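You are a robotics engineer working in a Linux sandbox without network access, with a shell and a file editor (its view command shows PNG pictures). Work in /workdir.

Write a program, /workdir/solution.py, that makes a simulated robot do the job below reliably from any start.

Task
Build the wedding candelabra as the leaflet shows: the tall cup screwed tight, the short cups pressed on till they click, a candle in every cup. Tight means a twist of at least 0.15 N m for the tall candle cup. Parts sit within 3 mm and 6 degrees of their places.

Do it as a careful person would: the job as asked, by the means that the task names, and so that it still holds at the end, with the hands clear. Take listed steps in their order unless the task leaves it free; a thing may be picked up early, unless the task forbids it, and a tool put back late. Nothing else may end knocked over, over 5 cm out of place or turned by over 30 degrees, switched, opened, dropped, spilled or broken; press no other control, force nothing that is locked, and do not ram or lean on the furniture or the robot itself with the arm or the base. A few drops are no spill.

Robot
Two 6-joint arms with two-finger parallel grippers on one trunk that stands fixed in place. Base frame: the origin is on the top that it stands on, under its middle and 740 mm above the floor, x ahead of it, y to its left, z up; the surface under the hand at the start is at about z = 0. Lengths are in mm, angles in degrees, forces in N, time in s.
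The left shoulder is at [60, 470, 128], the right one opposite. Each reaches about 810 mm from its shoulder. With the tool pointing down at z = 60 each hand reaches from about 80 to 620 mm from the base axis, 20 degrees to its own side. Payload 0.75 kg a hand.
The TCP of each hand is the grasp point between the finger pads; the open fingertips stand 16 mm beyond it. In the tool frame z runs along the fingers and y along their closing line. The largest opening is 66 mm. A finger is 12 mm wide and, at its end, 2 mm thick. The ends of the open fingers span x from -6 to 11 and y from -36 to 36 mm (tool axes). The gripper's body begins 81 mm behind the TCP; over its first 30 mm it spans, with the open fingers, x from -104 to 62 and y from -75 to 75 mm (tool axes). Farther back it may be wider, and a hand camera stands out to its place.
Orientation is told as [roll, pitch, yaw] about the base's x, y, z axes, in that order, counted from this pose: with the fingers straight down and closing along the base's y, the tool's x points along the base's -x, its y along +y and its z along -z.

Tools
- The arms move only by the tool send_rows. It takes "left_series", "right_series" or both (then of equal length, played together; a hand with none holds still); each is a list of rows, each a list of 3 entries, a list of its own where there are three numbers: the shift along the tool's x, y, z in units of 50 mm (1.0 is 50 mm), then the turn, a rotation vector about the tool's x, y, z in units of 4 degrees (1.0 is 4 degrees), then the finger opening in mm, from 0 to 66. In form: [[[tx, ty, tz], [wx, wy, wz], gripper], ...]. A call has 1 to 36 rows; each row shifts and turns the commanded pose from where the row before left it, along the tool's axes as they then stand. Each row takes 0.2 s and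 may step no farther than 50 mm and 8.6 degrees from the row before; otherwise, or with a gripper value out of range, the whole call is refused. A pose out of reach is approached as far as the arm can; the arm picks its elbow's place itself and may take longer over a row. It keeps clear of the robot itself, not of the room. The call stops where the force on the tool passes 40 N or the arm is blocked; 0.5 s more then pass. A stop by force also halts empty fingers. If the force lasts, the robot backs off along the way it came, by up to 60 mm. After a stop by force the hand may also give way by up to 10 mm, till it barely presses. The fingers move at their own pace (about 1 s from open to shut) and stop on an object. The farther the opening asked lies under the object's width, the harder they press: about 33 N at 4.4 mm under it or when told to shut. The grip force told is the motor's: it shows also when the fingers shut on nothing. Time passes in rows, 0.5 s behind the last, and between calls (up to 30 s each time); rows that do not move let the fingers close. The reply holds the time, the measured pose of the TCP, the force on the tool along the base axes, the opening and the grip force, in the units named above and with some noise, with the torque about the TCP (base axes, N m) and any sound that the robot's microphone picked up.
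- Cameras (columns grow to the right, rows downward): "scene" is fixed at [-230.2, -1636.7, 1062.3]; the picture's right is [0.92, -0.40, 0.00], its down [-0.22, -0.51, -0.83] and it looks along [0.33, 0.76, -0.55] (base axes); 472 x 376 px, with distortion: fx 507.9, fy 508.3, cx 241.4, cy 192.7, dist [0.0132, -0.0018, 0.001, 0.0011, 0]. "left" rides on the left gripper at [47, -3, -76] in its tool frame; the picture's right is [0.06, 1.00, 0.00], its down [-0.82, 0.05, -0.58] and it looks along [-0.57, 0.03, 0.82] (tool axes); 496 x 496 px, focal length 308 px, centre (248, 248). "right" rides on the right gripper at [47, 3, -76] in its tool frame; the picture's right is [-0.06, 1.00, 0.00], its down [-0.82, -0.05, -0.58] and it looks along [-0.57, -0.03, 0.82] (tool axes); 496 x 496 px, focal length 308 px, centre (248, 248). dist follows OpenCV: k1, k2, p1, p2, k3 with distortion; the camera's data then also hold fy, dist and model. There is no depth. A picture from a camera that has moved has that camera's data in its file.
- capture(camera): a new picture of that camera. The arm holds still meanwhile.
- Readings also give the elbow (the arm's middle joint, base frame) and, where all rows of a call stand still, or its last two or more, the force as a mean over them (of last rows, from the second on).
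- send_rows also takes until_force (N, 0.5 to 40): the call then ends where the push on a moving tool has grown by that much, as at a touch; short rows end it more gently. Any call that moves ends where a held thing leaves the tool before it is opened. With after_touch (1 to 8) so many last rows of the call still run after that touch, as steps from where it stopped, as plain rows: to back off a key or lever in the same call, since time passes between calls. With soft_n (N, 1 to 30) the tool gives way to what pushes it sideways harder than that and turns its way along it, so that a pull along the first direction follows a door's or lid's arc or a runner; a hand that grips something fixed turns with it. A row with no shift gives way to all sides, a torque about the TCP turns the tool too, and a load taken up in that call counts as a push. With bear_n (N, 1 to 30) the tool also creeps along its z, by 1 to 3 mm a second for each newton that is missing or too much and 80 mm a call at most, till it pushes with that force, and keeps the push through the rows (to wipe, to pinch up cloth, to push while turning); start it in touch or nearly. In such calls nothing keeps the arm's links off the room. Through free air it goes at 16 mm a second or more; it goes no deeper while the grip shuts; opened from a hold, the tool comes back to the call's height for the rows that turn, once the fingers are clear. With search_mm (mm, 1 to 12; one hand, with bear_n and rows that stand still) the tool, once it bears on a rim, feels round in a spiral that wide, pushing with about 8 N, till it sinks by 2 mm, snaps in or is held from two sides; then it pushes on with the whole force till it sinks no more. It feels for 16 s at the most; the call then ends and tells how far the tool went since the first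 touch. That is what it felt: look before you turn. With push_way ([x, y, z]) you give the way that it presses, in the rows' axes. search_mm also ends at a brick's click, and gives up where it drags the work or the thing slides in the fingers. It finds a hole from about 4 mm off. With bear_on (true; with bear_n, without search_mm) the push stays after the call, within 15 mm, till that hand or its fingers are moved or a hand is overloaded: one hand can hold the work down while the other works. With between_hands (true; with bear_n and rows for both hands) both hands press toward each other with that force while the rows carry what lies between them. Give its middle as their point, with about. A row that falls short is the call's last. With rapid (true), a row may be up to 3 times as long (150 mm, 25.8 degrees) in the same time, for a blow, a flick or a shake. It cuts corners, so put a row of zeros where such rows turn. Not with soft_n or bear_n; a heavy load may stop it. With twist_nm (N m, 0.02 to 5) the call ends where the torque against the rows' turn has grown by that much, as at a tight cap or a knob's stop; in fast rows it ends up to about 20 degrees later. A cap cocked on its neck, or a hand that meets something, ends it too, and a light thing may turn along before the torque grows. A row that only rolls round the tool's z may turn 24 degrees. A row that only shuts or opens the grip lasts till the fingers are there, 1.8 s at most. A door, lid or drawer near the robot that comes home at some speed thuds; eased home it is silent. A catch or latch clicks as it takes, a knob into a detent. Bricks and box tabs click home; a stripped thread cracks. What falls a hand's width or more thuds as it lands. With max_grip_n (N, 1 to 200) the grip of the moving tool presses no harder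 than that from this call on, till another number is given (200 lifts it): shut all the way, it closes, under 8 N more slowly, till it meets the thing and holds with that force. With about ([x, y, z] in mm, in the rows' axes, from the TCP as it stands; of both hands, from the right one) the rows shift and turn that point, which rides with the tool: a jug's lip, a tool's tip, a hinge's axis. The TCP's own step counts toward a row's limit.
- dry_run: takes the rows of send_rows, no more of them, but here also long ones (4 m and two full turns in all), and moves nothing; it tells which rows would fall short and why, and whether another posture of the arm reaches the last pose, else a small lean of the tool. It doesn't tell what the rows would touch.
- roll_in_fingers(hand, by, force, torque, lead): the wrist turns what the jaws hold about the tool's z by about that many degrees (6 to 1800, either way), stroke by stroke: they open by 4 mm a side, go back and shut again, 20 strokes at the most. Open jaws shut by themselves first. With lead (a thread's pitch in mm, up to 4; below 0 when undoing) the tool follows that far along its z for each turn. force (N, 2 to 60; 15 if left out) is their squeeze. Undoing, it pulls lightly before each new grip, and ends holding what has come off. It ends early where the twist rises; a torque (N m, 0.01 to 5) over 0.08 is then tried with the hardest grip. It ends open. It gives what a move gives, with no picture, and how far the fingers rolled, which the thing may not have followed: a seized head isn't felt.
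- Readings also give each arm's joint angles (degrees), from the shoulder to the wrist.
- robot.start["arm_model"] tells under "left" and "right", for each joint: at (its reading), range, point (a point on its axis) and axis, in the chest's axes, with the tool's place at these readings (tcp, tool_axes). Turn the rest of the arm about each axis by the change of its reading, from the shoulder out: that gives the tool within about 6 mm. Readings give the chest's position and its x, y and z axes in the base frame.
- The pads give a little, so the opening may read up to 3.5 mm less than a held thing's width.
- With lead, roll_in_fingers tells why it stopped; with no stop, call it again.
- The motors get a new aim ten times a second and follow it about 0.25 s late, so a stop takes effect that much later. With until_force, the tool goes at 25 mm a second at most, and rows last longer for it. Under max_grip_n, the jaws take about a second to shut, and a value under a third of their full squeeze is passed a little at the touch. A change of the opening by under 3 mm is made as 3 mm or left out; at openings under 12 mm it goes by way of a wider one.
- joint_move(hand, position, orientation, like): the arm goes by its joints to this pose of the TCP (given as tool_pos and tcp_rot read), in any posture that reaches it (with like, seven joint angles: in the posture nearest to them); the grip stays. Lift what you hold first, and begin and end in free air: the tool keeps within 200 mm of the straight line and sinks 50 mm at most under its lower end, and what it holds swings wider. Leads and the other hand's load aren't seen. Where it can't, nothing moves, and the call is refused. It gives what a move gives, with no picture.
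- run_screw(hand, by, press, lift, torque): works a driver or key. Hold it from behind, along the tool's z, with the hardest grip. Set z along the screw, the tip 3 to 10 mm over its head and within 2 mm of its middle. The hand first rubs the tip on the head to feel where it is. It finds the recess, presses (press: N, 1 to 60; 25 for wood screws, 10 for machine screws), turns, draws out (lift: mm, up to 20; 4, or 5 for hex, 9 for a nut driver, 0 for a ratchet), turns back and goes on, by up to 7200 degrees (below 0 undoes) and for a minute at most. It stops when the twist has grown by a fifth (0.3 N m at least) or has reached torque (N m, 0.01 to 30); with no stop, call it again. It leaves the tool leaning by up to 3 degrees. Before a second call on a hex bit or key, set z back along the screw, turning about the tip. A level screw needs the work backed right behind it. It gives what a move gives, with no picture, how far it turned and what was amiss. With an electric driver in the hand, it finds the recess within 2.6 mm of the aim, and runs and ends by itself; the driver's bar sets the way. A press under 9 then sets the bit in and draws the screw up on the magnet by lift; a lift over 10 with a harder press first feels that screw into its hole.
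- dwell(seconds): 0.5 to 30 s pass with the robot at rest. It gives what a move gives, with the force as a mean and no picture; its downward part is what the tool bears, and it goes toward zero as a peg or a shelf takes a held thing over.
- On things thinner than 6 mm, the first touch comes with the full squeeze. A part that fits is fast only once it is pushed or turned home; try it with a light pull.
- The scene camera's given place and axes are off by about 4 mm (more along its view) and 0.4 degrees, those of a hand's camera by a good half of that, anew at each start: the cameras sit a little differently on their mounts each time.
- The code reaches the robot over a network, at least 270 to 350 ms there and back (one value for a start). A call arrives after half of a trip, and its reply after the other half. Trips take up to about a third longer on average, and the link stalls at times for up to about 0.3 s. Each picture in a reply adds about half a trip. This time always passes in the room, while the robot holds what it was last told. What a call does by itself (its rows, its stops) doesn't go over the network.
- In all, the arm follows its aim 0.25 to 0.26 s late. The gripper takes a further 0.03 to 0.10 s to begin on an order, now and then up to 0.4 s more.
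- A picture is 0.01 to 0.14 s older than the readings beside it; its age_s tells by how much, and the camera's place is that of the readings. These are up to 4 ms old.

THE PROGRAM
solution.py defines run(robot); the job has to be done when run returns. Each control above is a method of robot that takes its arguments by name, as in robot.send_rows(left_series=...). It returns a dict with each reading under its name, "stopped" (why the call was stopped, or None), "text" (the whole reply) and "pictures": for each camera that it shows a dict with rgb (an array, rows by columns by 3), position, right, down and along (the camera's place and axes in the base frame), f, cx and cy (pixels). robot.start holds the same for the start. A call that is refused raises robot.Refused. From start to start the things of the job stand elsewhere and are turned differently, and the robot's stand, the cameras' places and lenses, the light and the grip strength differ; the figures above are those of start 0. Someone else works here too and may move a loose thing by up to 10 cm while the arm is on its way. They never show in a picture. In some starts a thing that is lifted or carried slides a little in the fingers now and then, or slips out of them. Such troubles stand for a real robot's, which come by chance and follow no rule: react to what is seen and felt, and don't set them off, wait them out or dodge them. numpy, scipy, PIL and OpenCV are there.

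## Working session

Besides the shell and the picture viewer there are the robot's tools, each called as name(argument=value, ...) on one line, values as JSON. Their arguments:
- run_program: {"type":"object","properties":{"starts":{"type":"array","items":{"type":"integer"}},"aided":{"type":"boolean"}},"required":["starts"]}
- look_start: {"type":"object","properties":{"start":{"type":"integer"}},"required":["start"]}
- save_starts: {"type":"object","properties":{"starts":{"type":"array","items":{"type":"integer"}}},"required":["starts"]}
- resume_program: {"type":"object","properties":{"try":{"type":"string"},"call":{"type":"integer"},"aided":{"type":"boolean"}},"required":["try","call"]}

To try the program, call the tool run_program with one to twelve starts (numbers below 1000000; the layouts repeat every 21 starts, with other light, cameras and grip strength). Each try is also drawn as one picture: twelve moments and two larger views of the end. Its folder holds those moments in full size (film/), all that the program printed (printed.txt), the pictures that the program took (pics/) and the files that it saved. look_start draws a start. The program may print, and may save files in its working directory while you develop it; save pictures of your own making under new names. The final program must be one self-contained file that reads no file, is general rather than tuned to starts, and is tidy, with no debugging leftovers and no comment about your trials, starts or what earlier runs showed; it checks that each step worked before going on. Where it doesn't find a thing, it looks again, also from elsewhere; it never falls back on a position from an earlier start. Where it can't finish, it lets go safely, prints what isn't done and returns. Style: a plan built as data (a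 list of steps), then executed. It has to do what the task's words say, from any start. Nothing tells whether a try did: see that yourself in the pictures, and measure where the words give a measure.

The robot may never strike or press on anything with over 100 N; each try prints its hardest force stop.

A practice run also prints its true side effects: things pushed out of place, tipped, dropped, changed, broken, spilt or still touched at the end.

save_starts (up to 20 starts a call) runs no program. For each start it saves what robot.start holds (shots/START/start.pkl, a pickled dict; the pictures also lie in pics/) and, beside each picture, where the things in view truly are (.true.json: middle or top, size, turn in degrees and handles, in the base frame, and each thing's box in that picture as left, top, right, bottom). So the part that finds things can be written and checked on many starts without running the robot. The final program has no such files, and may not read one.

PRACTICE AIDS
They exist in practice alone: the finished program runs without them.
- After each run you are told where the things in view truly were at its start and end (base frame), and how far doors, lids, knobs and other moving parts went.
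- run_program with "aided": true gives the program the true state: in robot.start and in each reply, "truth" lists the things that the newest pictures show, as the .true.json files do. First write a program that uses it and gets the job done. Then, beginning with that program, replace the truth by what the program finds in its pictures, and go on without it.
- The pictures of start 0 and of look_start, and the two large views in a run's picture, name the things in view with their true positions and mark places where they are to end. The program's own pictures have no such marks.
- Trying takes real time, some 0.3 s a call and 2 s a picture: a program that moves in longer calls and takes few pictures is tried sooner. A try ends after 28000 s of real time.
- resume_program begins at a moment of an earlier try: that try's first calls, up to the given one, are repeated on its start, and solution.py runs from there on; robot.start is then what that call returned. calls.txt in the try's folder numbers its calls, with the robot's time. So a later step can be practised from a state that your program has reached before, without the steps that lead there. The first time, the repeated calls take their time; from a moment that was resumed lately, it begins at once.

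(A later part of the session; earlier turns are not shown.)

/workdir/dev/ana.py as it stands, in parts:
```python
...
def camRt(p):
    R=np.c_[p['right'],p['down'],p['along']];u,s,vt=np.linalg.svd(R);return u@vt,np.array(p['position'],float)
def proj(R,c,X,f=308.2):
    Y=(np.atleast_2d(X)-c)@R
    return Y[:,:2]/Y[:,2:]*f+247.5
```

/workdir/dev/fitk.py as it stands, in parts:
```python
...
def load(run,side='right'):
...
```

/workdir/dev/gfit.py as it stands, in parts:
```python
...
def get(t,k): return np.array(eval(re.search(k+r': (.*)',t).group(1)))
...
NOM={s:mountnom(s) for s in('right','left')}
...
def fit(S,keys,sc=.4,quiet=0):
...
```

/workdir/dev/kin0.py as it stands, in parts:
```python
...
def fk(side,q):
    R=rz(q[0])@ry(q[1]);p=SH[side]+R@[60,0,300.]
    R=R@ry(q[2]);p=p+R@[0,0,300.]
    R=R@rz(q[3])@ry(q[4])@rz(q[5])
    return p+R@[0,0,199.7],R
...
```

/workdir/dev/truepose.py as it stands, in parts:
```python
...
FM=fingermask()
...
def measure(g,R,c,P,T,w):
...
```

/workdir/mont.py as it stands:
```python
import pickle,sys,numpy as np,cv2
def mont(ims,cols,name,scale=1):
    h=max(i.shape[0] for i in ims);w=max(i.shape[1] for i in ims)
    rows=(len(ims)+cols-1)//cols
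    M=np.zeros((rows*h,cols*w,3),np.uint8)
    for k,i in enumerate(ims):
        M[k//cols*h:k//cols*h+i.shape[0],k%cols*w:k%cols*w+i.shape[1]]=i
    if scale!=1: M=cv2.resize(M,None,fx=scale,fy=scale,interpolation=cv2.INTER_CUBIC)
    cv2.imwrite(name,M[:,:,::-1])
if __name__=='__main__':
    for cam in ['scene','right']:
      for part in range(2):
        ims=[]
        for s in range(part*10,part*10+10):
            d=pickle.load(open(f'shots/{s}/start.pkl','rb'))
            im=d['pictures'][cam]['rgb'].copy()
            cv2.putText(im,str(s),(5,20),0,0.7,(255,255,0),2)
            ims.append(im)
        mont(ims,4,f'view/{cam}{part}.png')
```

View /workdir/view/a.png

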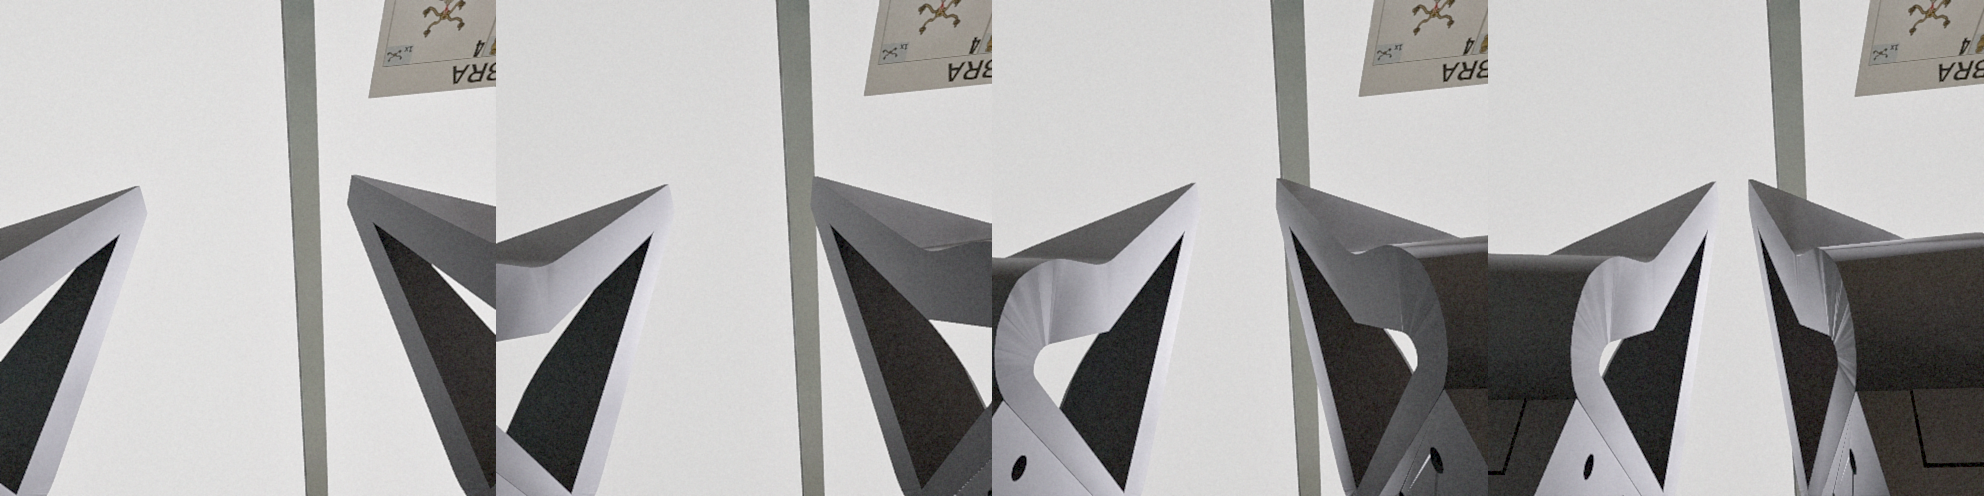

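```bash
cd /workdir; python3 - <<'E'
exec(open('dev/gfit.py').read().split("if __name__")[0])
for s in (2,4,17):
  for side in('right','left'):
    L=[l for l in pickle.load(open(f'runs/007_start{s}/log.pkl','rb')) if l[1]==side]
    A=[];b=[];W=[];J=[]
    for l in L:
        R,c=camRt(l[2]['pictures'][side]);Rt=R@NOM[side][0].T;p=get(l[3],side+'_tool_pos');A.append(np.c_[Rt,np.eye(3)]);b.append(c-p)
        q=np.radians(np.delete(get(l[3],side+'_joint angles'),2))*([1,1,1,1,1,1] if side=='right' else [-1,1,1,-1,1,-1]);J.append(fk(side,q)[0]-p)
    A=np.vstack(A);b=np.hstack(b);x=np.linalg.lstsq(A,b,rcond=None)[0];r=(b-A@x).reshape(-1,3)
    x2=np.linalg.lstsq(A[:,:3],b,rcond=None)[0];r2=(b-A[:,:3]@x2).reshape(-1,3)
    print(s,side,x.round(2),r.std(0).round(2),'|',x2.round(2),r2.std(0).round(2),'| J',np.mean(J,0).round(2),np.std(J,0).round(2),r[-4:].round(1).tolist())
E
```

```text
2 right [ 47.     2.75 -75.74   0.93   0.5    0.87] [0.16 0.15 0.18] | [ 46.31   2.53 -76.31] [0.39 0.44 0.25] | J [ 0.2   0.28 -0.03] [0.28 0.23 0.37] [[-0.4, 0.1, -0.1], [0.2, -0.1, 0.0], [0.0, -0.0, 0.2], [0.0, -0.0, 0.2]]
2 left [ 46.98  -2.84 -75.71   0.41  -0.05  -0.07] [0.16 0.16 0.15] | [ 46.91  -2.64 -75.56] [0.2  0.2  0.17] | J [ 0.24 -0.23 -0.09] [0.21 0.28 0.32] [[-0.2, 0.0, -0.2], [0.0, 0.1, -0.1], [-0.0, 0.1, -0.1], [0.1, 0.1, -0.2]]
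4 right [ 47.05   2.85 -75.65  -0.62  -0.83   0.85] [0.15 0.16 0.2 ] | [ 47.28   2.87 -76.61] [0.45 0.3  0.27] | J [ 0.2   0.29 -0.12] [0.26 0.22 0.32] [[0.3, -0.0, -0.0], [0.2, 0.4, -0.1], [-0.1, 0.1, 0.2], [0.0, 0.1, -0.1]]
4 left [ 47.04  -2.8  -75.66  -0.45  -0.12  -0.02] [0.15 0.16 0.16] | [ 47.08  -3.08 -75.69] [0.15 0.26 0.18] | J [ 0.19 -0.33 -0.12] [0.23 0.24 0.38] [[-0.0, 0.1, -0.0], [0.0, 0.1, 0.0], [0.1, 0.1, 0.0], [0.1, 0.1, -0.0]]
17 right [ 47.03   2.81 -75.68  -0.24   0.74   0.61] [0.17 0.15 0.16] | [ 46.59   3.17 -76.11] [0.4  0.24 0.2 ] | J [ 0.21  0.22 -0.05] [0.3  0.23 0.27] [[-0.1, 0.1, -0.1], [0.3, 0.2, 0.1], [0.2, 0.2, 0.1], [-0.0, -0.1, -0.1]]
17 left [ 47.02  -2.76 -75.69   0.08   0.19  -0.01] [0.14 0.12 0.22] | [ 47.08  -2.68 -75.69] [0.16 0.13 0.22] | J [ 0.27 -0.25 -0.06] [0.25 0.22 0.29] [[0.2, -0.1, -0.2], [0.1, -0.2, -0.0], [0.1, -0.1, -0.1], [0.1, -0.1, -0.1]]
```

```bash
cd /workdir; cat > dev/fing.py <<'E'
exec(open('dev/gfit.py').read().split("if __name__")[0])
SS=pickle.load(open('dev/SS.pkl','rb'))
sets=[]
for S,(s,side) in zip(SS,[(s,side) for s in(2,4,17) for side in('right','left')]):
    o,_,_=fit(S,['off','mt','mr','base','tilt','grav'],quiet=1)
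    L=[l for l in pickle.load(open(f'runs/007_start{s}/log.pkl','rb')) if l[1]==side and l[0]=='fingers']
    sets.append(dict(side=side,t=NOM[side][1]+o['mt'],r=o['mr'],im=[cv2.GaussianBlur(l[2]['pictures'][side]['rgb'].mean(2).astype(np.float32),(0,0),.6) for l in L],gap=[get(l[3],side+'_finger_gap') for l in L]))
    print(s,side,sets[-1]['t'].round(2),sets[-1]['gap'])
def cam(S,d): return Rot.from_rotvec(S['r']+d[3:],degrees=True).as_matrix()@NOM[S['side']][0],S['t']+d[:3]
# A near tip corner, B far tip corner, C on inner edge, D on outer edge (y = beyond gap/2)
pts=np.array([[10,0,15],[.5,0,15],[-12,0,-30],[22,10,-15.]])
R,c=cam(sets[0],np.zeros(6));obs=[[(138,186),(147,213),(47,496),(0,226)],[(171,184),(177,213),(108,496),(0,243)],[(203,183),(206,211),(166,496),(25,257)],[(227,182),(228,211),(208,496),(67,255)]]
def P3(pts,g,sg): return (pts+[0,g/2,0])*[1,sg,1]
def f(v):
    p=v.reshape(4,3);r=[]
    for o,g in zip(obs,sets[0]['gap']):
        u=proj(R,c,P3(p,g,-1));o=np.array(o,float);r+=list((u[:2]-o[:2]).ravel())
        for a,b in((1,2),(0,3)):
            t=u[b]-u[a];t/=np.linalg.norm(t);r.append((o[b]-u[a])@[-t[1],t[0]])
    return np.r_[r,(p[2,2]+30),(p[3,2]+15)]
pts=least_squares(f,pts.ravel()).x.reshape(4,3);print(pts.round(2))
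def samples(pts,g):
    P=[];T=[]
    for sg in(-1,1):
        p=P3(pts,g,sg)
        for a,b,n in((3,0,8),(0,1,4),(1,2,8)):
            t=np.linspace(.15,.85,n)[:,None];P.append(p[a]+(p[b]-p[a])*t);T.append(np.tile((p[b]-p[a])*-sg/np.linalg.norm(p[b]-p[a]),(n,1)))
    return np.vstack(P),np.vstack(T)
FM[:]=0
v=np.r_[pts.ravel(),np.zeros(36)]
for w in(12,6,3,2):
    M=[]
    for k,S in enumerate(sets):
        R,c=cam(S,v[12+6*k:18+6*k])
        for im,g in zip(S['im'],S['gap']): M.append((k,g,*measure(im,R,c,*samples(v[:12].reshape(4,3),g),w)))
    def f(v):
        r=[]
        for k,g,m,n,ok in M:
            R,c=cam(sets[k],v[12+6*k:18+6*k]);r.append(((proj(R,c,samples(v[:12].reshape(4,3),g)[0])-m)*n).sum(1)[ok])
        pr_=v[12:].reshape(6,6)/np.array([[.2,.2,.4,.03,.03,.03],[.5,.5,2,.1,.1,.1]]*3)
        return np.r_[np.hstack(r),(v[8]+30)*10,(v[11]+15)*10,pr_.ravel()*.3]
    r=least_squares(f,v,loss='soft_l1',f_scale=.3);v=r.x;print(len(r.fun),np.median(abs(r.fun)))
print(v[:12].reshape(4,3).round(2));print(v[12:].reshape(6,6).round(2))
E
python3 dev/fing.py
```

```text
2 right [ 46.43   3.75 -75.22] [array(66.1), array(44.8), array(25.1), array(9.9)]
2 left [ 49.19  -1.4  -77.56] [array(66.1), array(44.8), array(25.1), array(9.9)]
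4 right [ 45.38   2.61 -73.84] [array(65.9), array(45.1), array(25.), array(9.9)]
4 left [ 46.13  -2.19 -71.22] [array(65.9), array(45.1), array(25.), array(9.9)]
17 right [ 44.51   3.   -76.64] [array(66.1), array(45.1), array(24.9), array(10.1)]
17 left [ 44.98  -1.31 -69.93] [array(66.1), array(45.1), array(24.9), array(10.1)]
[[  8.56   0.25  14.57]
 [ -3.37   1.33  18.16]
 [-12.25   1.53 -30.  ]
 [ 15.89   9.55 -15.  ]]
914 0.21952516710185208
866 0.17680105034874788
875 0.16460063995164684
872 0.16123406513430472
[[  8.64   0.07  16.  ]
 [ -1.51  -0.12  15.31]
 [-18.2    4.58 -30.  ]
 [ 14.06  16.14 -15.  ]]
[[ 0.02  0.04  0.13  0.03 -0.01 -0.14]
 [-0.39  0.25  0.16 -0.07  0.01  0.  ]
 [-0.04  0.06  0.08  0.1  -0.   -0.17]
 [-0.61  0.15  0.36 -0.02  0.01 -0.25]
 [ 0.11  0.11 -0.27  0.    0.01  0.26]
 [ 0.24  0.03 -0.17 -0.13 -0.02 -0.  ]]
```

```bash
cd /workdir; ls; ls dev runs view | head -100; cat dev/base0.py; cat dev/kin0.py; cat dev/ana.py
```

```text
dev
mont.py
pics
runs
shots
solution.py
start0
view
dev:
SS.pkl
ana.py
base0.py
exp1.py
exp2.py
fing.py
fitk.py
gfit.py
kin0.py
lag.py
rect.py
show.py
truepose.py

runs:
002_start1
003_start0
004_start0
004_start4
004_start8
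005_start4
006_start4
007_start17
007_start2
007_start4

view:
a.png
b.png
c.png
d.png
leaf.png
right0.png
right1.png
scene0.png
scene1.png
import numpy as np, pickle, os, time
from scipy.spatial.transform import Rotation as Rot
R0=np.diag([-1.,1,-1])
def rpy2R(a): return Rot.from_euler('xyz',a,degrees=True).as_matrix()@R0
def R2rpy(R): return Rot.from_matrix(R@R0.T).as_euler('xyz',degrees=True)
LOG=[]
def slim(r):
    return r
class Arm:
    def __init__(s,robot,side):
        s.robot=robot;s.side=side;s.r=robot.start
        s.p=np.array(s.r[side+'_tool_pos'],float);s.R=rpy2R(s.r[side+'_tcp_rot']);s.g=66
    def meas(s): return np.array(s.r[s.side+'_tool_pos'],float),rpy2R(s.r[s.side+'_tcp_rot'])
    def rows(s,p,R,g=None,step=40,ang=7,p0=None,R0_=None):
        p0=s.p if p0 is None else p0; Ra=s.R if R0_ is None else R0_
        g=s.g if g is None else g
        rv=Rot.from_matrix(Ra.T@R).as_rotvec(degrees=True)
        n=max(1,int(np.ceil(max(np.linalg.norm(p-p0)/step,np.linalg.norm(rv)/ang))))
        out=[];dR=Rot.from_rotvec(rv/n,degrees=True).as_matrix()
        for i in range(n):
            out.append([(Ra.T@(p-p0)/n/50).tolist(),(rv/n/4).tolist(),float(g)]);Ra=Ra@dR
        return out
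    def go(s,p,R=None,g=None,step=40,still=0,**kw):
        p=np.array(p,float);R=s.R if R is None else R
        rows=s.rows(p,R,g,step)
        if g is not None: s.g=g
        rows+=[[[0,0,0],[0,0,0],float(s.g)]]*still
        while rows:
            t=time.time()
            s.r=s.robot.send_rows(**{s.side+'_series':rows[:36]},**kw);rows=rows[36:]
        s.p=p;s.R=R
        m,Rm=s.meas()
        if 0: print('go',s.side,p.round(1),R2rpy(R).round(1),'->',(m-p).round(1),Rot.from_matrix(Rm@R.T).as_rotvec(degrees=True).round(1),s.r['stopped'],'F',s.r[s.side+'_contact_force'],list(s.r.get('pictures',{})),round(time.time()-t,2),s.r['clock'])
        return s.r
    def snap(s,tag=''):
        t=time.time()
        r=s.robot.capture(camera=s.side)
        LOG.append((tag,s.side,r,s.r.get('text'),s.p.copy(),s.R.copy()))
        return r
def dump():
    pickle.dump(LOG,open('log.pkl','wb'))
SH={'right':np.array([60.,-470,128]),'left':np.array([60.,470,128])}
def rz(a): c,s=np.cos(a),np.sin(a); return np.array([[c,-s,0],[s,c,0],[0,0,1.]])
def ry(a): c,s=np.cos(a),np.sin(a); return np.array([[c,0,s],[0,1.,0],[-s,0,c]])
def rx(a): c,s=np.cos(a),np.sin(a); return np.array([[1.,0,0],[0,c,-s],[0,s,c]])
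LU=np.hypot(60,300);AU=np.arctan2(60,300)
def fk(side,q):
    R=rz(q[0])@ry(q[1]);p=SH[side]+R@[60,0,300.]
    R=R@ry(q[2]);p=p+R@[0,0,300.]
    R=R@rz(q[3])@ry(q[4])@rz(q[5])
    return p+R@[0,0,199.7],R
def ik(side,p,R):
    w=p-R[:,2]*199.7-SH[side]
    q0=np.arctan2(w[1],w[0]);r=np.hypot(w[0],w[1]);d=np.hypot(r,w[2])
    c=(d*d-LU*LU-300**2)/(2*LU*300)
    if abs(c)>1: return None
    e=np.arccos(c)
    a=np.arctan2(r,w[2])-np.arctan2(300*np.sin(e),LU+300*np.cos(e))
    q1=a-AU;q2=e+AU
    M=(rz(q0)@ry(q1+q2)).T@R
    q4=np.arccos(np.clip(M[2,2],-1,1));q3=np.arctan2(M[1,2],M[0,2]);q5=np.arctan2(M[2,1],-M[2,0])
    return np.array([q0,q1,q2,q3,q4,q5])
import pickle,cv2,numpy as np,sys
sys.path.insert(0,'/workdir')
from mont import mont
from scipy.spatial.transform import Rotation as Rot
exec(open('/workdir/dev/base0.py').read());exec(open('/workdir/dev/kin0.py').read())
def camRt(p):
    R=np.c_[p['right'],p['down'],p['along']];u,s,vt=np.linalg.svd(R);return u@vt,np.array(p['position'],float)
def proj(R,c,X,f=308.2):
    Y=(np.atleast_2d(X)-c)@R
    return Y[:,:2]/Y[:,2:]*f+247.5
```

```bash
cd /workdir; cat dev/gfit.py; cat dev/truepose.py; cat dev/fing.py; cat shots/0/pics/000_scene.true.json | head -80; ls shots/0 shots/0/pics
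```

```text
exec(open('/workdir/dev/truepose.py').read().split("def solve")[0])
import re
np.set_printoptions(suppress=True,linewidth=220)
def get(t,k): return np.array(eval(re.search(k+r': (.*)',t).group(1)))
def mountnom(side):
    Rs=[];ts=[]
    for s in range(20):
        d=pickle.load(open(f'/workdir/shots/{s}/start.pkl','rb'));R,c=camRt(d['pictures'][side]);Rt=rpy2R(d[side+'_tcp_rot'])
        Rs.append(Rt.T@R);ts.append(Rt.T@(c-d[side+'_tool_pos']))
    return Rot.from_matrix(Rs).mean().as_matrix(),np.mean(ts,0),np.std(ts,0)
NOM={s:mountnom(s) for s in('right','left')}
def vr(ax,a):
    c,s=np.cos(a),np.sin(a);M=np.zeros((len(a),3,3));i,j=[(1,2),(2,0),(0,1)][ax]
    M[:,ax,ax]=1;M[:,i,i]=M[:,j,j]=c;M[:,j,i]=s;M[:,i,j]=-s;return M
def grav(q):
    R=ry(q[1]);e=R@[60,0,300.];R3=ry(q[1]+q[2]);f=R3[:,2];R4=R3@rz(q[3]);R5=R4@ry(q[4])@rz(q[5]);t=R5@[-10,0,90.]
    z=np.array([0,0,1.]);w=f*300
    m2=(0.8*e/2+.8*(e+w/2)+1.0*(e+w+t))[0];m3=(.8*w/2+1.0*(w+t))[0]
    T=np.cross(t,-z)
    return np.array([0,m2,m3,T@f,T@R4[:,1],T@R5[:,2]])/1000
BL={'off':(6,3),'mt':(3,3),'mr':(3,.4),'base':(3,5),'tilt':(2,1),'len':(4,3),'grav':(6,10),'sgn':(6,1),'dir':(6,1),'lin':(6,1),'sin':(12,1),'f':(1,3),'k1':(1,.05),'lag':(6,1),'skew':(4,1),'cxy':(2,2)}
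def cams(side,D,x):
    g=lambda k:x.get(k,np.zeros(BL[k][0]))
    Q=D['q'];s=g('sin')
    q=Q+np.radians(g('off')+g('grav')*D['g']+g('sgn')*np.tanh(D['g']/.01)+g('dir')*D['dir']+g('lin')*(Q-Q.mean(0))+s[:6]*np.sin(Q)+s[6:]*np.cos(Q)+g('lag')*D['lag'])
    l=g('len');sk=[rx(np.radians(a)) for a in g('skew')]
    R=Rot.from_rotvec(np.r_[g('tilt'),0],degrees=True).as_matrix()@vr(2,q[:,0])@sk[0]@vr(1,q[:,1]);p=SH[side]+g('base')+R@[60,l[3],300+l[0]]
    R=R@sk[1]@vr(1,q[:,2]);p=p+R@[0,0,300+l[1]]
    R=R@vr(2,q[:,3])@sk[2]@vr(1,q[:,4])@sk[3]@vr(2,q[:,5]);p=p+R@[0,0,199.7]
    return R@Rot.from_rotvec(g('mr'),degrees=True).as_matrix()@NOM[side][0],p+R@(NOM[side][1]+g('mt'))
def pr(R,c,X,x):
    Y=np.einsum('ni,nij->nj',X-c,R);u=Y[:,:2]/Y[:,2:]
    return u*(1+x.get('k1',[0])[0]*(u**2).sum(1)[:,None])*(308.2+x.get('f',[0])[0])+247.5+x.get('cxy',0)
def gn(fun,x0,prior,n=6,sc=.4):
    x=x0.copy()
    for it in range(n):
        r=fun(x);J=np.array([(fun(x+e*1e-4)-r)/1e-4 for e in np.eye(len(x))]).T
        w=1/(1+(r/sc)**2)/sc**2/10
        H=J.T@(J*w[:,None])+np.diag(1/prior**2);x=x-np.linalg.solve(H,J.T@(w*r)+x/prior**2)
    return x,fun(x),np.sqrt(np.diag(np.linalg.inv(H)))
def prep(run,side):
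    L=[l for l in pickle.load(open(run+'/log.pkl','rb')) if l[1]==side and l[0]=='cal']
    Rm,tm,_=NOM[side];Q=[]
    for l in L:
        R,c=camRt(l[2]['pictures'][side]);Rt=R@Rm.T;Q.append(ik(side,c-Rt@tm,Rt))
    Q=np.array(Q);D=dict(q=Q,g=np.array([grav(q) for q in Q]),dir=np.tanh(np.degrees(np.diff(Q,axis=0,prepend=Q[:1]))),lag=np.degrees([ik(side,l[4],l[5]) for l in L]-Q))
    th=L[0][2]['truth'];pl=[t for t in th if t['name']=='marble plinth'][0];dishes=np.array([t['centre'][:2] for t in th if t['name']=='drip dish'])
    R,c=cams(side,D,{});K=[];X=[];U=[];G=[]
    for k,l in enumerate(L):
        im=l[2]['pictures'][side]['rgb'].astype(np.float32);G.append(cv2.GaussianBlur(im[...,2],(0,0),.6))
        b=cv2.GaussianBlur(im,(0,0),1);m=np.uint8((b[...,2]>b[...,0]*.93)&(b[...,2]>np.percentile(b[...,2],99)*.55)&(FM==0));n,lab,st,ce=cv2.connectedComponentsWithStats(m)
        for P,rad in [([*d,8],27) for d in dishes]+[([*pl['centre'][:2],20],73)]:
            u=proj(R[k],c[k],P)[0];dz=((P-c[k])@R[k])[2]
            if dz<50: continue
            A=np.pi*(rad*308/dz)**2
            for j in range(1,n):
                if np.linalg.norm(ce[j]-u)<35 and .45*A<st[j,4]<1.4*A: K.append(k);X.append(P);U.append(ce[j])
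    K=np.array(K);X=np.array(X);U=np.array(U)
    x=np.zeros(9)
    for sc in(10,3):
        def f(v): o={'off':v[:6],'base':v[6:]};R,c=cams(side,D,o);return (pr(R[K],c[K],X,o)-U).ravel()
        x,r,_=gn(f,x,np.full(9,5.),sc=sc)
    S=dict(side=side,D=D,G=G,pl=pl,dishes=dishes,x={'off':x[:6],'base':x[6:]},shape=np.zeros(7+dishes.size))
    for w,keys in[(7,['off','mt','mr','base','grav']),(5,['off','mt','mr','base','grav','tilt','lin']),(3,['off','mt','mr','base','grav','tilt','lin','sgn']),(2.5,['off','mt','mr','base','grav','tilt','lin','sgn'])]:
        R,c=cams(side,D,S['x']);P,T=model(S,S['shape']);K=[];I=[];U=[];N=[]
        for k in range(len(L)):
            m,n,ok=measure(G[k],R[k],c[k],P,T,w);ok&=np.linalg.norm(P-c[k],axis=1)<480;i=np.nonzero(ok)[0];K+=[k]*len(i);I+=list(i);U+=list(m[i]);N+=list(n[i])
        S.update(K=np.array(K),I=np.array(I),U=np.array(U),N=np.array(N));S['x'],S['shape'],r=fit(S,keys,w/5,quiet=1)
    del S['G'];return S
def model(S,s):
    pl=S['pl'];a=[square(pl['centre'][0]+s[4],pl['centre'][1]+s[5],pl['yaw']+s[6],22+s[0],65+s[1],8)]+[circle(*p,13+s[2],27+s[3],16) for p in S['dishes']+s[7:].reshape(-1,2)]
    return np.vstack([b[0] for b in a]),np.vstack([b[1] for b in a])
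def fit(S,keys,sc=.4,quiet=0):
    def un(v):
        o={};i=0
        for k in keys: o[k]=v[i:i+BL[k][0]];i+=BL[k][0]
        return o,v[i:]
    def f(v):
        o,s=un(v);R,c=cams(S['side'],S['D'],o);P,_=model(S,s);K=S['K'];return ((pr(R[K],c[K],P[S['I']],o)-S['U'])*S['N']).sum(1)
    v=np.concatenate([S['x'].get(k,np.zeros(BL[k][0])) for k in keys]+[S['shape']]);prior=np.concatenate([[BL[k][1]]*BL[k][0] for k in keys]+[[1,.5,.05,.5],[.15]*(len(S['shape'])-4)])
    v,r,_=gn(f,v,prior,n=2,sc=2);v,r,sd=gn(f,v,prior,n=5,sc=sc);o,s=un(v)
    if not quiet: print('  med %.3f p90 %.2f'%(np.median(abs(r)),np.percentile(abs(r),90)),' '.join(f'{k}{o[k].round(2)}' for k in keys if k not in quiet_keys),s[:4].round(2))
    return o,s,r
quiet_keys=[]
if __name__=='__main__':
    print({k:(v[0].round(5).tolist(),v[1].round(2),v[2].round(2)) for k,v in NOM.items()})
    SS=[prep(f'runs/007_start{s}',side) for s in(2,4,17) for side in('right','left')];pickle.dump(SS,open('dev/SS.pkl','wb'))
    quiet_keys=['off','mt','mr']
    for S in SS[::2]:
        print(S['side'],len(S['K']))
        b=['off','mt','mr']
        for ex in [[],['grav'],['grav','base'],['grav','base','tilt'],['grav','lin'],['grav','base','sgn'],['grav','base','dir'],['grav','base','lag'],['grav','base','f','k1','cxy'],['grav','base','len','skew']]: fit(S,b+ex)
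exec(open('/workdir/dev/ana.py').read())
from scipy.optimize import least_squares
from scipy.ndimage import map_coordinates
def fingermask():
    m=np.zeros((496,496),np.uint8)
    cv2.fillPoly(m,[np.array([[0,205],[150,172],[162,215],[50,496],[0,496]]),np.array([[496,205],[345,160],[330,205],[440,496],[496,496]])],1);return m
FM=fingermask()
def square(x,y,yaw,h,s=65,n=16):
    t=np.linspace(-.9,.9,n)*s;P=[];N=[]
    for k in range(4):
        R=rz(np.radians(yaw+90*k));P.append(np.c_[np.full(n,s),t,np.full(n,h)]@R.T+[x,y,0]);N.append(np.tile(R[:,1],(n,1)))
    return np.vstack(P),np.vstack(N)
def circle(x,y,z,r,n=32):
    a=np.arange(n)*2*np.pi/n
    return np.c_[x+r*np.cos(a),y+r*np.sin(a),np.full(n,z)],np.c_[-np.sin(a),np.cos(a),0*a]
def measure(g,R,c,P,T,w):
    u=proj(R,c,P);t=proj(R,c,P+T*.1)-u;t/=np.linalg.norm(t,axis=1)[:,None];n=np.c_[-t[:,1],t[:,0]]
    s=np.arange(-w-1,w+1.01,.5)
    pts=u[:,None]+n[:,None]*s[None,:,None]
    pr=map_coordinates(g,[pts[...,1],pts[...,0]],order=1,mode='nearest')
    d=-(pr[:,2:]-pr[:,:-2]);k=d[:,1:-1].argmax(1)+1;i=np.arange(len(k))
    a,b,cc=d[i,k-1],d[i,k],d[i,k+1];off=s[1:-1][k]+.5*.5*(a-cc)/np.minimum(a-2*b+cc,-1e-6)
    m=u+n*off[:,None];ui=np.clip(np.int32(m),0,495)
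    ok=(b>12)&(m.min(1)>4)&(m.max(1)<491)&(FM[ui[:,1],ui[:,0]]==0)&(np.abs(off)<w)&(((P-c)@R)[:,2]>50)
    return m,n,ok
def solve(run,side='right'):
    L=[l for l in pickle.load(open(run+'/log.pkl','rb')) if l[1]==side]
    th=L[0][2]['truth'];pl=[t for t in th if t['name']=='marble plinth'][0]
    circ=[(t['centre'][0],t['centre'][1],0) for t in th if t['name']=='drip dish']
    shape=np.array([22.,65,13,27]) # plinth h, half, dish z, dish r
    pos=np.array([c[:2] for c in circ]);out=[]
    def model(shape,pos):
        a=[square(*pl['centre'][:2],pl['yaw'],shape[0],shape[1])]+[circle(*p,shape[2],shape[3]) for p in pos]
        return np.vstack([b[0] for b in a]),np.vstack([b[1] for b in a])
    P,T=model(shape,pos);cams=[];G=[]
    for l in L:
        p=l[2]['pictures'][side];R,c=camRt(p);g=cv2.GaussianBlur(p['rgb'][...,2].astype(np.float32),(0,0),.6);G.append(g)
        u=proj(R,c,square(*pl['centre'][:2],pl['yaw'],22)[0]);m=np.zeros((496,496),np.float32);cv2.fillConvexPoly(m,cv2.convexHull(np.int32(u)),1)
        m=m*2-cv2.dilate(m,np.ones((15,15)))*1.0
        wh=(g>np.percentile(g,97)*.7).astype(np.float32)-.5
        wh[FM>0]=0
        sc=cv2.matchTemplate(np.pad(wh,40),m,cv2.TM_CCORR);k=np.unravel_index(sc.argmax(),sc.shape);dy,dx=k[0]-40,k[1]-40
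        u0=u.mean(0)-247.5;a=np.r_[u0,308.2];b=np.r_[u0+[dx,dy],308.2];a/=np.linalg.norm(a);b/=np.linalg.norm(b)
        cams.append([R@Rot.from_rotvec(np.cross(b,a)).as_matrix(),c,R,c])
    def pose(k,x): return Rot.from_rotvec(x[:3]/300).as_matrix()@cams[k][0],cams[k][1]+x[3:]
    for it,w in enumerate([10,8,6,4,3,2,2]):
        P,T=model(shape,pos);M=[measure(G[k],*cams[k][:2],P,T,w) for k in range(len(L))]
        def res(k,x,P):
            R,c=pose(k,x);m,n,ok=M[k]
            return np.r_[((proj(R,c,P[ok])-m[ok])*n[ok]).sum(1),(c-cams[k][3])/(5 if it<2 else 30)]
        for k in range(len(L)):
            r=least_squares(lambda x:res(k,x,P),np.zeros(6),loss='cauchy',f_scale=w/6);cams[k][:2]=pose(k,r.x)
        if it>=3:
            n=len(L);K=4+pos.size
            x=np.zeros(6*n+K)
            def allres(x):
                P,_=model(shape+x[:4],pos+x[4:K].reshape(-1,2))
                return np.concatenate([res(k,x[K+6*k:K+6*k+6],P) for k in range(n)]+[(pos+x[4:K].reshape(-1,2)-np.array(circ)[:,:2]).ravel()*5,[(shape[2]+x[2]-13)*50]])
            ln=[M[k][2].sum()+3 for k in range(n)];S=np.zeros((sum(ln)+pos.size+1,len(x)),bool);S[:,:K]=1;o=0
            for k in range(n): S[o:o+ln[k],K+6*k:K+6*k+6]=1;o+=ln[k]
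            r=least_squares(allres,x,jac_sparsity=S,loss='soft_l1',f_scale=.3,max_nfev=15,diff_step=None,tr_options=dict(atol=1e-10,btol=1e-10))
            shape=shape+r.x[:4];pos=pos+r.x[4:K].reshape(-1,2)
            for k in range(n): cams[k][:2]=pose(k,r.x[K+6*k:K+6*k+6])
    P,T=model(shape,pos)
    print(run,shape.round(2),(pos-np.array(circ)[:,:2]).round(1).tolist(),np.median(np.abs(r.fun)))
    for k,l in enumerate(L):
        J=np.array([(res(k,e*1e-3,P)-res(k,e*0,P))/1e-3 for e in np.eye(6)]).T;rr=res(k,np.zeros(6),P);J=J[np.abs(rr)<1]
        out.append(dict(R=cams[k][0],c=cams[k][1],Rn=cams[k][2],cn=cams[k][3],H=J.T@J,text=l[3],pc=l[4],Rc=l[5],med=np.median(np.abs(rr)),n=len(J)))
    pickle.dump(out,open(run+'/true_%s.pkl'%side,'wb'));return out
if __name__=='__main__':
    for run in sys.argv[1:]: solve(run)
exec(open('dev/gfit.py').read().split("if __name__")[0])
SS=pickle.load(open('dev/SS.pkl','rb'))
sets=[]
for S,(s,side) in zip(SS,[(s,side) for s in(2,4,17) for side in('right','left')]):
    o,_,_=fit(S,['off','mt','mr','base','tilt','grav'],quiet=1)
    L=[l for l in pickle.load(open(f'runs/007_start{s}/log.pkl','rb')) if l[1]==side and l[0]=='fingers']
    sets.append(dict(side=side,t=NOM[side][1]+o['mt'],r=o['mr'],im=[cv2.GaussianBlur(l[2]['pictures'][side]['rgb'].mean(2).astype(np.float32),(0,0),.6) for l in L],gap=[get(l[3],side+'_finger_gap') for l in L]))
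    print(s,side,sets[-1]['t'].round(2),sets[-1]['gap'])
def cam(S,d): return Rot.from_rotvec(S['r']+d[3:],degrees=True).as_matrix()@NOM[S['side']][0],S['t']+d[:3]
# A near tip corner, B far tip corner, C on inner edge, D on outer edge (y = beyond gap/2)
pts=np.array([[10,0,15],[.5,0,15],[-12,0,-30],[22,10,-15.]])
R,c=cam(sets[0],np.zeros(6));obs=[[(138,186),(147,213),(47,496),(0,226)],[(171,184),(177,213),(108,496),(0,243)],[(203,183),(206,211),(166,496),(25,257)],[(227,182),(228,211),(208,496),(67,255)]]
def P3(pts,g,sg): return (pts+[0,g/2,0])*[1,sg,1]
def f(v):
    p=v.reshape(4,3);r=[]
    for o,g in zip(obs,sets[0]['gap']):
        u=proj(R,c,P3(p,g,-1));o=np.array(o,float);r+=list((u[:2]-o[:2]).ravel())
        for a,b in((1,2),(0,3)):
            t=u[b]-u[a];t/=np.linalg.norm(t);r.append((o[b]-u[a])@[-t[1],t[0]])
    return np.r_[r,(p[2,2]+30),(p[3,2]+15)]
pts=least_squares(f,pts.ravel()).x.reshape(4,3);print(pts.round(2))
def samples(pts,g):
    P=[];T=[]
    for sg in(-1,1):
        p=P3(pts,g,sg)
        for a,b,n in((3,0,8),(0,1,4),(1,2,8)):
            t=np.linspace(.15,.85,n)[:,None];P.append(p[a]+(p[b]-p[a])*t);T.append(np.tile((p[b]-p[a])*-sg/np.linalg.norm(p[b]-p[a]),(n,1)))
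    return np.vstack(P),np.vstack(T)
FM[:]=0
v=np.r_[pts.ravel(),np.zeros(36)]
for w in(12,6,3,2):
    M=[]
    for k,S in enumerate(sets):
        R,c=cam(S,v[12+6*k:18+6*k])
        for im,g in zip(S['im'],S['gap']): M.append((k,g,*measure(im,R,c,*samples(v[:12].reshape(4,3),g),w)))
    def f(v):
        r=[]
        for k,g,m,n,ok in M:
            R,c=cam(sets[k],v[12+6*k:18+6*k]);r.append(((proj(R,c,samples(v[:12].reshape(4,3),g)[0])-m)*n).sum(1)[ok])
        pr_=v[12:].reshape(6,6)/np.array([[.2,.2,.4,.03,.03,.03],[.5,.5,2,.1,.1,.1]]*3)
        return np.r_[np.hstack(r),(v[8]+30)*10,(v[11]+15)*10,pr_.ravel()*.3]
    r=least_squares(f,v,loss='soft_l1',f_scale=.3);v=r.x;print(len(r.fun),np.median(abs(r.fun)))
print(v[:12].reshape(4,3).round(2));print(v[12:].reshape(6,6).round(2))
{"time_s": 0.0, "things": [{"name": "marble plinth", "centre": [360.0, -330.0, 58.0], "size": [130.0, 130.0, 116.0], "yaw": -90.0, "tilt": 0, "foot_top_z": [0.0, 117.0], "box": [220, 189, 269, 233]}, {"name": "rose ring", "centre": [455.0, -515.0, 19.0], "size": [140.0, 140.0, 39.0], "yaw": -90.0, "tilt": 0, "foot_top_z": [0.0, 39.0], "box": [272, 224, 316, 255]}, {"name": "candelabra column", "centre": [386.0, -714.0, 28.0], "size": [33.0, 31.0, 56.0], "yaw": -175.0, "tilt": 0, "foot_top_z": [0.0, 56.0], "box": [300, 269, 312, 291]}, {"name": "candelabra crosspiece", "centre": [266.0, -525.0, 18.0], "size": [194.0, 194.0, 39.0], "yaw": -42.0, "tilt": 0, "foot_top_z": [-1.0, 38.0], "box": [213, 233, 272, 274]}, {"name": "drip dish", "centre": [326.0, -215.0, 7.0], "size": [54.0, 54.0, 13.0], "yaw": -122.0, "tilt": 0, "foot_top_z": [0.0, 13.0], "box": [216, 196, 231, 206]}, {"name": "drip dish", "centre": [236.0, -39.0, 7.0], "size": [54.0, 54.0, 13.0], "yaw": 98.0, "tilt": 0, "foot_top_z": [0.0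, 13.0], "box": [177, 177, 192, 187]}, {"name": "drip dish", "centre": [335.0, -96.0, 7.0], "size": [54.0, 54.0, 13.0], "yaw": -129.0, "tilt": 0, "foot_top_z": [0.0, 13.0], "box": [206, 179, 221, 189]}, {"name": "drip dish", "centre": [187.0, -331.0, 7.0], "size": [54.0, 54.0, 13.0], "yaw": 112.0, "tilt": 0, "foot_top_z": [0.0, 13.0], "box": [190, 222, 206, 234]}, {"name": "dinner candle", "centre": [445.0, -205.0, 63.0], "size": [21.0, 21.0, 110.0], "yaw": -90.0, "tilt": 0, "foot_top_z": [8.0, 118.0], "box": [249, 167, 254, 189]}, {"name": "dinner candle", "centre": [445.0, -155.0, 63.0], "size": [21.0, 21.0, 110.0], "yaw": -90.0, "tilt": 0, "foot_top_z": [8.0, 118.0], "box": [244, 163, 250, 182]}, {"name": "dinner candle", "centre": [445.0, -105.0, 63.0], "size": [21.0, 21.0, 110.0], "yaw": -90.0, "tilt": 0, "foot_top_z": [8.0, 118.0], "box": [238, 154, 244, 176]}, {"name": "dinner candle", "centre": [445.0, -55.0, 63.0], "size": [21.0, 21.0, 110.0], "yaw": -90.0, "tilt": 0, "foot_top_z": [8.0, 118.0], "box": [233, 148, 238, 170]}, {"name": "dinner candle", "centre": [445.0, -5.0, 63.0], "size": [21.0, 21.0, 110.0], "yaw": -90.0, "tilt": 0, "foot_top_z": [8.0, 118.0], "box": [228, 143, 233, 164]}, {"name": "tall candle cup", "centre": [72.0, -632.0, 30.0], "size": [31.0, 29.0, 60.0], "yaw": 158.0, "tilt": 0, "foot_top_z": [0.0, 60.0], "box": [188, 280, 201, 303]}, {"name": "short candle cup", "centre": [136.0, -176.0, 20.0], "size": [31.0, 29.0, 39.0], "yaw": -161.0, "tilt": 0, "foot_top_z": [0.0, 39.0], "box": [165, 198, 174, 211]}, {"name": "short candle cup", "centre": [483.0, -268.0, 20.0], "size": [31.0, 29.0, 39.0], "yaw": -6.0, "tilt": 0, "foot_top_z": [0.0, 39.0], "box": [264, 189, 272, 202]}]}shots/0:
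pics
start.pkl

shots/0/pics:
000_left.json
000_left.png
000_left.true.json
000_right.json
000_right.png
000_right.true.json
000_scene.json
000_scene.png
000_scene.true.json
```

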